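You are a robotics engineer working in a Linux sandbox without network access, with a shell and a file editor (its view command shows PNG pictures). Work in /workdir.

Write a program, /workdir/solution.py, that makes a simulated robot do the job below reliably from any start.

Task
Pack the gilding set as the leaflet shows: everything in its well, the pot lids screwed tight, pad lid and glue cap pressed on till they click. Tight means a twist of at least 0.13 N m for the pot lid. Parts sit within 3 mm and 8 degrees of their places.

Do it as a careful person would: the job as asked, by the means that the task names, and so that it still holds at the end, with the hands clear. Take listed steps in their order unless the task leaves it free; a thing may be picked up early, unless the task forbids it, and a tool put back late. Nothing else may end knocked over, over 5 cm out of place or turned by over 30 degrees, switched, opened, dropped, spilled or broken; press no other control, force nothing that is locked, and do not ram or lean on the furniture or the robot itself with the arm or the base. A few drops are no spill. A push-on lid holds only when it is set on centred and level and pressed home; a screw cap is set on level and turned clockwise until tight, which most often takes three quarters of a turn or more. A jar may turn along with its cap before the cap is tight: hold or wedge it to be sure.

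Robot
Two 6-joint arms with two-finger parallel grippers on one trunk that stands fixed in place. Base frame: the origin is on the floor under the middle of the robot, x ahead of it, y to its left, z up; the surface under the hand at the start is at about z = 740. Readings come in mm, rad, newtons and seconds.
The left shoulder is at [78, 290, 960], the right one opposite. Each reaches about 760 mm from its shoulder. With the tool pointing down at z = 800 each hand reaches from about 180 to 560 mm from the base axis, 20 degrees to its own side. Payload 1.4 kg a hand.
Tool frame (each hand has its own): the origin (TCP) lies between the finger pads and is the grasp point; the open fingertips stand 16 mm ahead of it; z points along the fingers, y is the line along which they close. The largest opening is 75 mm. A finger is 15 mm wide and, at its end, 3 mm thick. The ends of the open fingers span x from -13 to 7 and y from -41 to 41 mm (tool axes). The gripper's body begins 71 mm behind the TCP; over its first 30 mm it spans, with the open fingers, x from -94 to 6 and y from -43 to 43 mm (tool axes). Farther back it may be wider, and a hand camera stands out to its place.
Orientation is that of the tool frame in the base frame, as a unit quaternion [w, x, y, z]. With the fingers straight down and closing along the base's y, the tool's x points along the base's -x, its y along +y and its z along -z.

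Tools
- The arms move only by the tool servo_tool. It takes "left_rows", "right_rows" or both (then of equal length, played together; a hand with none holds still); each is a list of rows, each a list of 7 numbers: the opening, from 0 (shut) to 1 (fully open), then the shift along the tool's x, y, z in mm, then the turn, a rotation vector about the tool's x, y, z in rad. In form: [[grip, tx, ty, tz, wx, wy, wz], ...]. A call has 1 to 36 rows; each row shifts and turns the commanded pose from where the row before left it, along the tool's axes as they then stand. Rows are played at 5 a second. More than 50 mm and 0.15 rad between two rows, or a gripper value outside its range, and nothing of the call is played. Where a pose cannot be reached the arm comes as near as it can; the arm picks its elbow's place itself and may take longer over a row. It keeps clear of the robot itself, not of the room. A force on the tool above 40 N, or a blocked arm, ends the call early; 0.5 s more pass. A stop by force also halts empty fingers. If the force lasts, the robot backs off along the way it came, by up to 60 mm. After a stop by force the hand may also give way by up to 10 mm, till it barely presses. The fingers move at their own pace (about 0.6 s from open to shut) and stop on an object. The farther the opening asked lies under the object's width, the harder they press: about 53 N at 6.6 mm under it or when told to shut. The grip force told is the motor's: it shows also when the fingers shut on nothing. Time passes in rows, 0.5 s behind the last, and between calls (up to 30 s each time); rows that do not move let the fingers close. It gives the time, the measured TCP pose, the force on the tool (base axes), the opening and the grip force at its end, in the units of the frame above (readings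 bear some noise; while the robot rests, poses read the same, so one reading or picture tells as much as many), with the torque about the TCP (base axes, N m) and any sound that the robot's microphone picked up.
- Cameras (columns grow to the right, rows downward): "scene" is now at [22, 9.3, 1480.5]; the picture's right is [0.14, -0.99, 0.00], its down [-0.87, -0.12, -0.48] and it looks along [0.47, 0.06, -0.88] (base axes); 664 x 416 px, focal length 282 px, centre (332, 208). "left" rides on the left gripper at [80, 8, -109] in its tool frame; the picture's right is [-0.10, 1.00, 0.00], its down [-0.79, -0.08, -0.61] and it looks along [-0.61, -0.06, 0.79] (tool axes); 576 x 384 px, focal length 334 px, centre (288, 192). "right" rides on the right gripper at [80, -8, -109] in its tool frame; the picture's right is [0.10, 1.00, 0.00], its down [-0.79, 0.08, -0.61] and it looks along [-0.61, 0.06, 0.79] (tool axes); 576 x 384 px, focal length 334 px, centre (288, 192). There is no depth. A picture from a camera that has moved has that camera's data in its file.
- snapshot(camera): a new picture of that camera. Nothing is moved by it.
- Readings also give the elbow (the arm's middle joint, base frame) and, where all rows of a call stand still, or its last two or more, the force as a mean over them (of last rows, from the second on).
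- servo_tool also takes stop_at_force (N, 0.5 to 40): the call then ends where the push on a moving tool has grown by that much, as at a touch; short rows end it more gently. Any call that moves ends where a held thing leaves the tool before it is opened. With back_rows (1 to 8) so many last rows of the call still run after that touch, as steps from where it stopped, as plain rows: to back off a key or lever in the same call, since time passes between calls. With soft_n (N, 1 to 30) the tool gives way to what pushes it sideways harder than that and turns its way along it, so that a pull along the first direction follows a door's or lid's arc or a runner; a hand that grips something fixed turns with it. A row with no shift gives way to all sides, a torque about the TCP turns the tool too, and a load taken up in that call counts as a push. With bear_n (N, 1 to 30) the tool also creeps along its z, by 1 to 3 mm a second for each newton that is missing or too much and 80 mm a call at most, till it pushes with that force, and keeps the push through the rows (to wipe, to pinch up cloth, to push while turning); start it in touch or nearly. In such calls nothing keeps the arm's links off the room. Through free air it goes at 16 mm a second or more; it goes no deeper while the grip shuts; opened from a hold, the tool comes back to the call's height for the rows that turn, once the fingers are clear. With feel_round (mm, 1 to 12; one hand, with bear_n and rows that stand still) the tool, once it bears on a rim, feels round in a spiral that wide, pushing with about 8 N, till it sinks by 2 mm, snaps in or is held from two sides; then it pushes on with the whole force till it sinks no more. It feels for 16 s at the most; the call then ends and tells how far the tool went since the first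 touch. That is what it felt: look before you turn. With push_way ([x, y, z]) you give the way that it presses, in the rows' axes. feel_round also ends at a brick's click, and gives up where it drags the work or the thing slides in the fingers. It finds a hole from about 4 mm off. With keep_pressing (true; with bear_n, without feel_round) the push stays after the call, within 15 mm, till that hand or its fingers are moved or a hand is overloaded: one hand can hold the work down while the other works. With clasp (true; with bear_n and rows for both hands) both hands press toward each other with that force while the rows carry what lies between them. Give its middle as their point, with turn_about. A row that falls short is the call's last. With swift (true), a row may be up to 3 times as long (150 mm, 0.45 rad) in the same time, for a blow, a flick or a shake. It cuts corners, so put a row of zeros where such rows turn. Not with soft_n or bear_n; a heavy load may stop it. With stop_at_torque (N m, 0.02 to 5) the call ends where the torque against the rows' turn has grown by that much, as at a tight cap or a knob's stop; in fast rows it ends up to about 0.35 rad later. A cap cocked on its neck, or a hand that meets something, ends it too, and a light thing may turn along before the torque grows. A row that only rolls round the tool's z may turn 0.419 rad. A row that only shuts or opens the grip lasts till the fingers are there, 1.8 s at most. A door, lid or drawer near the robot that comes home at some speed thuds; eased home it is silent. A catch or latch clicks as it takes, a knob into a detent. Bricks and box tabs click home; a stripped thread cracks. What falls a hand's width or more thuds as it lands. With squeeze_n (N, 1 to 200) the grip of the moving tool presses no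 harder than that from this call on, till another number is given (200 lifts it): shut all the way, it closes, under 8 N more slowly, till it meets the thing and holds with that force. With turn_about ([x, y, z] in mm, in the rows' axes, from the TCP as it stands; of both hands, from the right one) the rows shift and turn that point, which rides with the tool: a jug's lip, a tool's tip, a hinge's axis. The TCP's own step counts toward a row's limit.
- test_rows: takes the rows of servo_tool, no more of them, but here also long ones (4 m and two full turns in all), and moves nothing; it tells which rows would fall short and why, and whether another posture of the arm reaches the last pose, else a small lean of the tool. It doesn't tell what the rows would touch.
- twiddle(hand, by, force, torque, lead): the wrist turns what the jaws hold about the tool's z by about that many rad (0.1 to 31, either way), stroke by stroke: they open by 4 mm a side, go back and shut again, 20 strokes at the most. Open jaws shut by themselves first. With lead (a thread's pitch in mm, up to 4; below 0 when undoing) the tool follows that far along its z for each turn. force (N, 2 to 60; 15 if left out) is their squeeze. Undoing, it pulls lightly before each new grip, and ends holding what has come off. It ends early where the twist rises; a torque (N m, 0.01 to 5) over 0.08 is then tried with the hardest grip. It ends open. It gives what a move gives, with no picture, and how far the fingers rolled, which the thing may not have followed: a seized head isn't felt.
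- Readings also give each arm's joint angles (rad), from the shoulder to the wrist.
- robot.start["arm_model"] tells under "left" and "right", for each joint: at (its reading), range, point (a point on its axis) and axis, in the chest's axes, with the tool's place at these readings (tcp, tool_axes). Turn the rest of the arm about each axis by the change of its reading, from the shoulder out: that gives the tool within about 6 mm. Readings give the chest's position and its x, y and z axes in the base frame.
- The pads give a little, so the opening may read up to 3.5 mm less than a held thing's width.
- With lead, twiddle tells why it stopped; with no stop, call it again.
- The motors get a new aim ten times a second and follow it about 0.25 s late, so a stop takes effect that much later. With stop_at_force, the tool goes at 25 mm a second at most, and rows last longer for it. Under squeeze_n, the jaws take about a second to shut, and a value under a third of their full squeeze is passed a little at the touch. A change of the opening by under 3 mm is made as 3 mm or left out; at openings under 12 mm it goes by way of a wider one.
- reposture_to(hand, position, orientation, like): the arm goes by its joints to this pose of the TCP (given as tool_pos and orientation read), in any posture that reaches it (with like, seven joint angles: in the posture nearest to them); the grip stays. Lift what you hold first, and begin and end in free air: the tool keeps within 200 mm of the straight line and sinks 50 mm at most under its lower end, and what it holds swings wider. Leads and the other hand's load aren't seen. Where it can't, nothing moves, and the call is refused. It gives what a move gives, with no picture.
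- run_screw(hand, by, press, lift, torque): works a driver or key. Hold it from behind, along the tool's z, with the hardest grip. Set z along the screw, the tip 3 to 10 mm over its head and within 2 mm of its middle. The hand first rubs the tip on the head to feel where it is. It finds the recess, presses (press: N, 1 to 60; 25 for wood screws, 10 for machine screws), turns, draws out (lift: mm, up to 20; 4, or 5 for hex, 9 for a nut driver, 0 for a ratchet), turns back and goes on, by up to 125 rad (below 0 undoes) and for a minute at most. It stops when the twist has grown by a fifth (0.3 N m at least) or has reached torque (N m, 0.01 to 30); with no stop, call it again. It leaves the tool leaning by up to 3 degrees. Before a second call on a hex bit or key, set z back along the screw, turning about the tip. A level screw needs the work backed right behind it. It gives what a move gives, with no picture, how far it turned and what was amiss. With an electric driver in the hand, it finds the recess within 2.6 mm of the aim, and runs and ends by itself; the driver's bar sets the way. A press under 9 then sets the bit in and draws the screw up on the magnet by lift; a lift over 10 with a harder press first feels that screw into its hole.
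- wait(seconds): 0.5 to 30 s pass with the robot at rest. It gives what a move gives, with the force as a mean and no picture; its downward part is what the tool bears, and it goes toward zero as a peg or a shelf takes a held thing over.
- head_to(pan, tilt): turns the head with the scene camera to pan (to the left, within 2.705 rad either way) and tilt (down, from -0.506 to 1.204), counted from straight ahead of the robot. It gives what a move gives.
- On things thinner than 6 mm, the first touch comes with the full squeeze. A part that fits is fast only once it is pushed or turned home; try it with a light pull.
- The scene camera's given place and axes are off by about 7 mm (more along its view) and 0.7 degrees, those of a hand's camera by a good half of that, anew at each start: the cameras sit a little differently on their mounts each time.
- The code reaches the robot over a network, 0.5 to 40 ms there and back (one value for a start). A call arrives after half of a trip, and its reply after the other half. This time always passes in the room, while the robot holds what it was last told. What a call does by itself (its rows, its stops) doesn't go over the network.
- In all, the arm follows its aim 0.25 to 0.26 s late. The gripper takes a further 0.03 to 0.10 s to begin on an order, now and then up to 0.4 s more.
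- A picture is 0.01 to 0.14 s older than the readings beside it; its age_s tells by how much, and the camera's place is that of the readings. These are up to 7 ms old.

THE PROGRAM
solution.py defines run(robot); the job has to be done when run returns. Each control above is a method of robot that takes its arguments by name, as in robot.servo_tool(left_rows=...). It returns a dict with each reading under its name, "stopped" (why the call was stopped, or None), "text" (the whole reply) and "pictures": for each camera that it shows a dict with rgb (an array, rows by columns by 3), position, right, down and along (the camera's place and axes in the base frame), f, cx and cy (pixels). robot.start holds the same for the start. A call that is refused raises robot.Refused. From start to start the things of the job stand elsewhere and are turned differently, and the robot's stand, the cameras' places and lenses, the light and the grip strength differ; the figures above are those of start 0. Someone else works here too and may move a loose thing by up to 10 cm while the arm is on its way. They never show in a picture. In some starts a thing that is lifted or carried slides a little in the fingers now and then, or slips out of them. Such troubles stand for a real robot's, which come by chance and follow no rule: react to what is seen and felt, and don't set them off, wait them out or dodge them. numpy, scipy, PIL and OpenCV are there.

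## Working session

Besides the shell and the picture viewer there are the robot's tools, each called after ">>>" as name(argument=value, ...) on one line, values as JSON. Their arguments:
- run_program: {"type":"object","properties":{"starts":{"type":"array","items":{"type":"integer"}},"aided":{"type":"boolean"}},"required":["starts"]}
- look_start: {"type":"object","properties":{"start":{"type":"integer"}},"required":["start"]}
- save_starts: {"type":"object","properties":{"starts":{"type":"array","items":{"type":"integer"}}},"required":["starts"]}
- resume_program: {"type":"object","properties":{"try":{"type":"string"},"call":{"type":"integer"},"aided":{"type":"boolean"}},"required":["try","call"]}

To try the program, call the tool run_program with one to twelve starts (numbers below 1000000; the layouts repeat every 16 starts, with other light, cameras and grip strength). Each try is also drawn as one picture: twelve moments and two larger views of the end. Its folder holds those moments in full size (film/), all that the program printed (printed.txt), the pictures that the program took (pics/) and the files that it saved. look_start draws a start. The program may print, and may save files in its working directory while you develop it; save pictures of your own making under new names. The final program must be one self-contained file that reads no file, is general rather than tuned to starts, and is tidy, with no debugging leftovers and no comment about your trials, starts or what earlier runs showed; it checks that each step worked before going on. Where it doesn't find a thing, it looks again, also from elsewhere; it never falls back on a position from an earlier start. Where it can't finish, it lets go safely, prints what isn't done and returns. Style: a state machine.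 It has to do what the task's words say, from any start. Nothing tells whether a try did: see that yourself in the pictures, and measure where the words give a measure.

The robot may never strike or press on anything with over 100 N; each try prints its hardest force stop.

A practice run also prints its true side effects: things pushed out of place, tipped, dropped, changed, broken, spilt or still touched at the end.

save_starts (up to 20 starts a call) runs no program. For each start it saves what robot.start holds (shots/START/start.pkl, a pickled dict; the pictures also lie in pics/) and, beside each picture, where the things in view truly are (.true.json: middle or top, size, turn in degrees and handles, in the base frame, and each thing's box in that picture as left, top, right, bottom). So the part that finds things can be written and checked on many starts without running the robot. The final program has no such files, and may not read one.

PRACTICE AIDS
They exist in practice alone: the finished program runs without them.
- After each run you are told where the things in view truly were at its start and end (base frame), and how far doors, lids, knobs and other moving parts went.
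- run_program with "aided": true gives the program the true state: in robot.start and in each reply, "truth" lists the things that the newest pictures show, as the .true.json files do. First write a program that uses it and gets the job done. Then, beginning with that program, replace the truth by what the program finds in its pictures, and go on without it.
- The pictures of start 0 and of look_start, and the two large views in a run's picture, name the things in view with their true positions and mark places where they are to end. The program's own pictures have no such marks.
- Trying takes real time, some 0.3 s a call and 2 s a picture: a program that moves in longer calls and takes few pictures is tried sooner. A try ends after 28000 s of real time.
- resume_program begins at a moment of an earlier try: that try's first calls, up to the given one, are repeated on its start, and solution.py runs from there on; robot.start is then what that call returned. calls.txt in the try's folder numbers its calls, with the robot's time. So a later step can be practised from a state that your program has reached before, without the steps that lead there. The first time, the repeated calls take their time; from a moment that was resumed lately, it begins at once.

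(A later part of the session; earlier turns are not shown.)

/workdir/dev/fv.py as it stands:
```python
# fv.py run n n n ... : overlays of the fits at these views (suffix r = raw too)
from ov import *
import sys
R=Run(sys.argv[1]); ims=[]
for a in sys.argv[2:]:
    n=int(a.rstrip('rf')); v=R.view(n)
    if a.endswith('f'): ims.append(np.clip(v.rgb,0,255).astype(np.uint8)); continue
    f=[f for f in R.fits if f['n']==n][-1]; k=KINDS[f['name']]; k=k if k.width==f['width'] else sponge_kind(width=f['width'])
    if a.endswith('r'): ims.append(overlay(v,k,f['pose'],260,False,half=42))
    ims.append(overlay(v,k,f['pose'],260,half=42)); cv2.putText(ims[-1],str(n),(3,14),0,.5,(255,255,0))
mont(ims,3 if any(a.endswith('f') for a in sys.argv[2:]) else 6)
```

```bash
cd /workdir/runs; L=029_start70/log.txt; n=$(grep -n 'INSPECT.*cap onto' $L | head -1 | cut -d: -f1); sed -n "$n,\$p" $L | grep -v "^CHOOSE" | grep -v "push.*\[ -0.  -0. -[12][0-9]" | cut -c1-230 | head -72; cd ../dev;  ./py fv.py 029_start66 1134r 1142r 1145r 1149r 1151r 1153r 1155r 1165r 1170r 1180r 1200r; cp ../v/a.png ../v/b.png
```

```text
INSPECT [849] t1382 real1887 cap onto the dropper
   again cap v852 drift [ 0.6  2.4  0.2  0.1 -0.1  0. ] r0.95 moved 1 est-true [ 1.3 -1.2  0.1] tilt 90/90 yaw 56/-35
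   plan right final True w 16/31 pitch -45 z 21 to [404.7  19.  798. ] margins 8.3 6.8
PICK [856] t1401 real1907 cap onto the dropper
   keep cap v858 drift [ 0.1  1.1 -0.5  0.1 -0.  -0. ] True r1.04 est-true [ 0.7 -1.2  0.2] tilt 91/90 yaw -123/-35
   keep cap v861 drift [0.2 1.6 0.1 0.3 0.1 0.1] True r0.90 est-true [ 0.1 -1.6  0.3] tilt 91/90 yaw -123/-35
   gripped 14.6 off plan [ 0.  -0.   0.1 -0.   0.   0. ]
   watch cap v864 drift [ 0.1  1.8 -0.7  0.3  0.1  0.1] s0.95 n19 moved [ 0.1  0.   0.  -0.  -0.6 -0. ] est-true [ 1.1 -1.9  0.2] tilt 91/90 yaw -123/-92
COVER [864] t1417 real1923 cap onto the dropper
   watch cap v866 drift [ 0.2  1.2 -0.3 -0.1 -0.3 -0.1] s1.05 n21 moved [ 0.1  0.1  0.1  0.  -0.1  0.1] 
   watch cap v868 drift [ 0.6  1.4 -0.1 -0.1 -0.4 -0.1] s0.90 n18 moved [ 0.   0.1  0.   0.  -0.1  0. ] 
   watch cap v870 drift [ 0.5  1.2 -0.2  0.  -0.4 -0.1] s1.37 n48 moved [ 2.6 -0.2  1.3 -0.  16.6 -0. ] 
     push [875] [-0.  -0.  -0.3] err [ 1.1  1.8 19.9  0.5 -0.1  0. ] F [-0.2  0.4  1.5] T [-0.02  0.02  0.02] w 14.6
     push [876] [-0.  -0.  -0.7] err [ 0.4 -0.6  5.5  0.3  0.5 -0.3] F [ 0.4  1.8 -0.3] T [-0.05  0.02  0.  ] w 14.6
     push [877] [-0.  -0.  -0.7] err [ 2.  -2.1  4.7  0.4  0.5 -0.6] F [0.3 0.9 0.2] T [-0.02  0.   -0.03] w 14.6
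     push [878] [-0.  -0.  -2.5] err [ 1.4 -1.2  3.8  0.5  0.4 -0.5] F [-0.4 -2.1  2.1] T [-0.05 -0.03  0.05] w 14.6
PRESS [878] t1442 real1973 cap onto the dropper
     push [879] [-0. -0. -5.] err [ 0.7 -0.8  2.7  0.6  0.9 -0.4] F [0.4 0.  3.9] T [-0.04 -0.08  0.01] w 14.6
     push [880] [-0. -0. -8.] err [ 0.9 -1.1  1.   0.6  1.1 -0.5] F [-2.5 -6.8  7.5] T [ 0.   -0.15  0.08] w 14.6
  [884 1451.1] servo_tool {} STOP: None | heard: snap
     push [884] [-0. -0. -1.] err [10.1 -6.5  0.3  0.8  1.  -1.5] F [ 0.4 -1.5 -0.7] T [-0.03 -0.08  0.02] w 14.6
     push [885] [-0.  -0.  -0.4] err [11.7 -7.1  1.   1.   0.9 -1.7] F [-2.  -3.1 -0.6] T [ 0.07 -0.08 -0.02] w 14.6
CHECK [887] t1455 real2004 cap onto the dropper
   sits cap v888 drift [ 0.6  1.3  0.  -0.1 -0.1  0. ] False [r0.20 e0.7 [ 0.7 -0.1 -0. ] 0] [r1.01 e7.5 [12.8 -8.   3.1] 4] [r0.20 e0.8 [-1.2  0.7  3.1] 5] [r0.30 e1.3 [ 2.  -0.7  8.5] 8] 
   sits cap v890 drift [-0.9  1.9 -0.5  0.  -0.1  0.1] False [r0.26 e1.0 [-1.7 -0.1 -0.1] 0] [r0.97 e6.4 [ 9.4 -6.6  3. ] 16] [r0.21 e0.7 [ 0.1 -0.4  5.2] 3] [r0.26 e1.0 [-0.3 -0.5 11.3] 8] 
!! cap onto the dropper: it does not sit in its place
INSPECT [890] t1462 real2011 cap onto the dropper
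   again cap v892 drift [ 0.2  0.8 -0.   0.  -0.3  0. ] r1.01 moved 1 
   tri cap v894 drift [ 1.1 -1.1  0.1  0.1  0.1  0.1] [r1.02 [ 0.7 -2.7  2.5] 16] [r1.00 [ 0.   0.4 -0. ] 22] [r1.01 [-0.  -0.4 -0. ] 15] 
   plan right final True w 16/31 pitch 20 z 22 to [404.7  19.  798. ] margins 4.8 7.2
PICK [894] t1470 real2018 cap onto the dropper
   keep cap v896 drift [ 0.9 -0.   0.3  0.1  0.   0.1] True r0.92 
   keep cap v899 drift [ 0.9 -0.3  0.8  0.1  0.   0. ] True r0.96 
   gripped 15.0 off plan [ 0.8  0.   1.2 -0.1  0.2 -0.4]
   watch cap v905 drift [ 1.  -0.9  0.2 -0.   0.1  0. ] s0.84 n26 moved [ 0.4  0.2  0.2 -0.   0.5  0. ] 
COVER [905] t1482 real2033 cap onto the dropper
   watch cap v907 drift [ 0.7 -2.   0.7  0.2 -0.  -0. ] s0.97 n30 moved [ 0.  -0.1 -0.   0.   0.1 -0. ] 
   watch cap v909 drift [ 0.8 -4.1  0.8  0.3 -0.1 -0. ] s1.00 n31 moved [ 0.   0.   0.  -0.   0.1 -0. ] 
   watch cap v911 drift [ 0.7 -4.5  1.   0.3 -0.  -0. ] s0.94 n29 moved [ 0.   0.   0.   0.   0.1 -0. ] 
     push [914] [-0.  -0.  -0.3] err [ 0.3 -0.1 15.8 -0.1 -0.1 -0.1] F [0.6 0.5 0.9] T [-0.03  0.    0.  ] w 15.0
     push [915] [-0.  -0.  -0.7] err [ 1.   1.  11.8  0.2 -0.3 -0.3] F [0.7 0.  2.9] T [0.01 0.05 0.01] w 15.0
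     push [916] [-0.  -0.  -0.7] err [ 1.6  0.6 11.7  0.4 -0.5 -0.3] F [-2.3 -1.9  2.8] T [0.06 0.02 0.  ] w 15.0
     push [917] [-0.  -0.  -0.7] err [ 5.1  5.7 12.   1.  -1.3 -0. ] F [-0.6 -0.4  2.4] T [ 0.06 -0.01 -0.03] w 15.0
     push [918] [-0.  -0.  -0.7] err [ 9.5  6.2 12.3  1.1 -2.4 -0. ] F [1.2 1.1 2.7] T [ 0.05 -0.09  0.01] w 15.0
     push [919] [-0.  -0.  -2.5] err [ 9.   6.3 11.9  1.1 -2.3  0.1] F [-0.8 -0.9  5.2] T [ 0.07 -0.05  0.04] w 15.0
     push [920] [0. 0. 0.] err [-1.4 -1.7 21.2 -0.8  0.3  0. ] F [ 0.8 -0.1 -1.8] T [ 0.02 -0.05  0.02] w 15.0
   watch cap v921 drift [ 0.3 -4.1  0.8  0.2 -0.  -0. ] s0.97 n30 moved [ 0.  -0.1 -0.   0.   0.3 -0. ] 
   watch cap v922 drift [ 0.3 -4.   0.9  0.2 -0.  -0. ] s0.97 n30 moved [-0. -0. -0.  0.  0.  0.] 
   watch cap v924 drift [ 0.4 -3.8  0.7  0.2 -0.1 -0. ] s0.89 n28 moved [-0.  -0.  -0.   0.   0.1  0. ] 
   watch cap v926 drift [ 0.2 -3.9  0.7  0.2 -0.1  0. ] s0.86 n27 moved [ 0.1  0.   0.  -0.   0.1  0. ] 
     push [928] [-0.  -0.  -0.3] err [ 1.   0.9 19.9  0.5 -0.3  0. ] F [-2.1 -1.   0.1] T [ 0.    0.02 -0.04] w 15.0
     push [929] [-0.  -0.  -0.7] err [ 4.4  1.9 11.8  0.9 -0.9 -0.1] F [-4.7 -3.1  1.2] T [ 0.   -0.09 -0.05] w 15.0
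     push [930] [-0.  -0.  -0.7] err [ 6.6  2.  12.2  1.  -1.1 -0.3] F [3.  2.4 1.8] T [-0.03 -0.04 -0.04] w 15.0
     push [931] [-0.  -0.  -0.7] err [ 1.9  1.5 11.8  0.8 -0.3 -0. ] F [-2.1 -1.6  0.6] T [0.01 0.01 0.04] w 15.0
     push [932] [-0.  -0.  -0.7] err [ 0.7 -1.4 11.7 -0.  -0.3 -0.2] F [0.3 0.3 1.9] T [-0.03  0.04  0.06] w 15.0
     push [933] [-0.  -0.  -2.5] err [ 0.3 -1.6 11.5  0.1 -0.4 -0.4] F [2.8 0.9 5.4] T [0.05 0.   0.02] w 15.0
     push [934] [0. 0. 0.] err [ 0.1 -1.5 23.8 -0.3  0.1 -0.2] F [ 0.7  0.7 -2.3] T [ 0.01 -0.02 -0.03] w 15.0
   watch cap v935 drift [ 0.6 -4.5  0.9  0.2 -0.  -0. ] s0.94 n29 moved [-0.  -0.  -0.   0.   0.4  0. ] 
   watch cap v936 drift [ 0.6 -4.6  0.8  0.2 -0.  -0. ] s0.90 n28 moved [ 0.  -0.  -0.   0.   0.1  0. ] 
   watch cap v938 drift [ 0.7 -4.7  0.7  0.3 -0.1 -0. ] s0.94 n29 moved [-0.  -0.  -0.   0.   0.1 -0. ] 
   watch cap v940 drift [ 0.5 -4.6  0.6  0.3 -0.1  0. ] s0.97 n30 moved [ 0. -0. -0.  0.  0. -0.] 
     push [942] [-0.  -0.  -0.3] err [-0.2  1.7 15.6  0.4  0.   0.1] F [-0.5 -0.1  0.2] T [-0.03 -0.02 -0.03] w 15.0
     push [943] [-0.  -0.  -0.7] err [ 0.6  2.3 11.3  0.6 -0.1 -0. ] F [0.8 0.2 3.6] T [ 0.01  0.05 -0.01] w 15.0
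     push [944] [-0.  -0.  -0.7] err [ 3.5  6.  11.6  1.3 -0.8  0.2] F [2.4 0.3 3.1] T [-0.01 -0.04  0.02] w 15.0
     push [945] [-0.  -0.  -0.7] err [ 4.4  7.  12.   1.8 -0.9  0.2] F [0.1 0.8 2.6] T [ 0.01 -0.06 -0.05] w 15.0
     push [946] [-0.  -0.  -0.7] err [ 4.1  7.2 12.2  1.6 -1.2  0.2] F [5.2 3.7 3. ] T [-0.04  0.02 -0.01] w 15.0
     push [947] [-0.  -0.  -2.5] err [ 4.1  7.1 11.6  1.5 -1.1  0.2] F [-0.8  0.1  5.6] T [ 0.01 -0.03  0.03] w 15.0
     push [948] [0. 0. 0.] err [-3.5  0.8 19.4 -0.2  0.9  0.2] F [-0.3 -0.2 -1.8] T [ 0.04 -0.01  0.01] w 15.0
   watch cap v949 drift [ 0.1 -4.2  0.7  0.2 -0.   0. ] s0.96 n30 moved [-0.   0.  -0.1 -0.   0.5  0. ] 
!! COVER: the cap does not go on
RECOVER [949] t1565 real2202 cap onto the dropper
   watch cap v953 drift [ 0.1 -0.5  0.7  0.1 -0.1  0.1] s0.81 n25 moved [ 0.1  0.2  0.  -0.   0.   0. ] 
```

View /workdir/v/b.png

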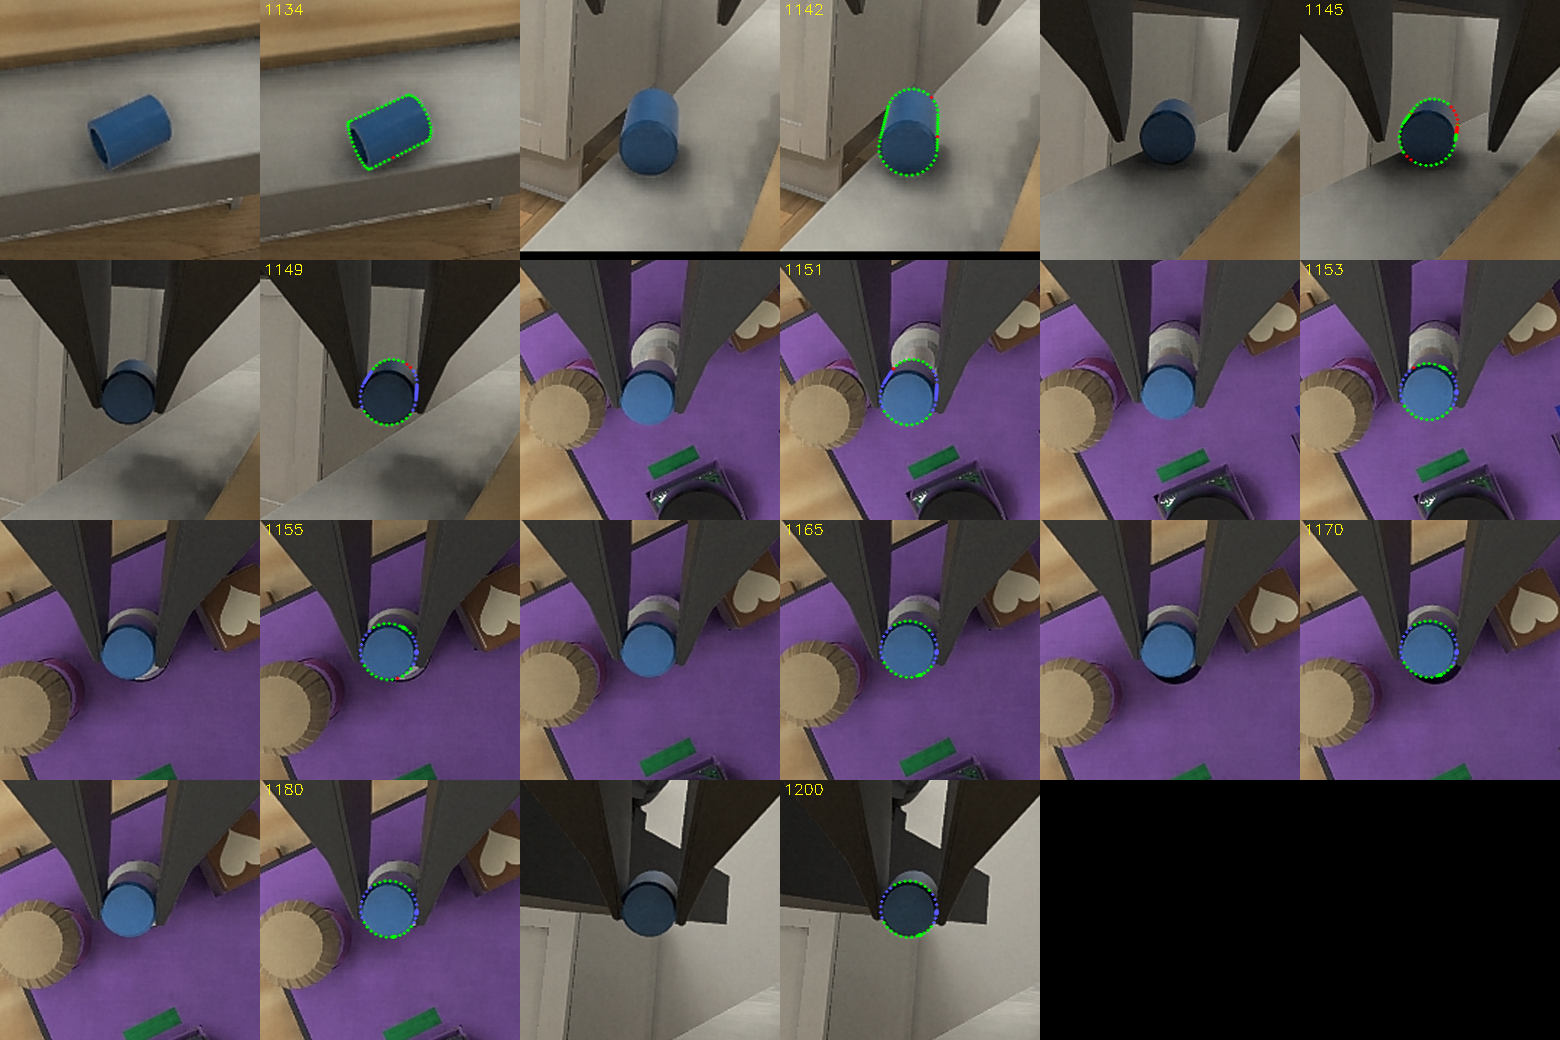

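```bash
cd /workdir/dev; wc -l src/*.py; cat src/p1_geometry.py src/p2_vision.py
```

```text
wc: 'src/*.py': No such file or directory
cat: src/p1_geometry.py: No such file or directory
cat: src/p2_vision.py: No such file or directory
```

```bash
cd /workdir/dev; cat src/p3_parts.py src/p5_arm.py
```

```text
cat: src/p3_parts.py: No such file or directory
cat: src/p5_arm.py: No such file or directory
```

```bash
cd /workdir; ls; ls dev; cat dev/build.py; cat dev/ed.py
```

```text
dev
layouts.txt
pics
runs
shots
solution.py
src
start0
v
__pycache__
acc.py
ba.py
ba2.py
base.py
body.pkl
body2.pkl
build.py
c20.py
c21.py
c22.py
c23.py
c24.py
c25.py
c26.py
c27.py
c28.py
c29.py
close.pkl
conv6.py
data.py
det.pkl
det.py
det2.py
detrep.py
dims.py
ed.py
em.py
em2.py
em3.py
em4.py
evfit.py
fing.py
fing2.py
fits.py
fl.pkl
fm.pkl
fp.pkl
fv.py
gather.py
lag.py
lag2.py
lay.pkl
lay.py
leaf.py
mont.py
obs.pkl
opt.py
ov.py
p3_dims_version.txt
plans.py
potev.py
potopt.py
prog.py
py
rec.py
rect.py
show.py
stats.py
t1.py
t_arr.py
tr.pkl
tr.py
tr2.pkl
tr3.pkl
tr4.pkl
traycal.py
wb.py
x_body.py
x_e1.py
x_e2.py
x_e3.py
x_e4.py
x_e5.py
x_e6.py
x_e7.py
x_e8.py
x_j1.py
x_p1.py
x_r.py
x_rp.py
x_s2.py
x_survey.py
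x_sv.py
xlib.py
import glob,sys
src=''.join(open(f).read() for f in sorted(glob.glob('/workdir/src/p*.py')))
open('/workdir/dev/prog.py','w').write(src)
if len(sys.argv)>1:
    extra='' if sys.argv[1]=='final' else open('/workdir/dev/rec.py').read()+''.join(open(f).read() for f in sys.argv[1:] if f!='dev')
    open('/workdir/solution.py','w').write(src+extra)
def sub(f,a,b):
    f='/workdir/src/'+f if not f.startswith('/') else f
    s=open(f).read(); assert s.count(a)==1,(f,a,s.count(a)); open(f,'w').write(s.replace(a,b)) 
def cut(f,a,b,new):
    f='/workdir/src/'+f if not f.startswith('/') else f
    s=open(f).read(); assert s.count(a)==1,(f,a,s.count(a)); i=s.index(a); j=s.index(b,i) if b else len(s); open(f,'w').write(s[:i]+new+s[j:])
GE,VI,PA,RO,FI,AR,PL,BE,HA,JO='p1_geometry.py p2_vision.py p3_parts.py p4_room.py p4b_finding.py p5_arm.py p6_planning.py p7_bench.py p8_handling.py p9_job.py'.split()
```

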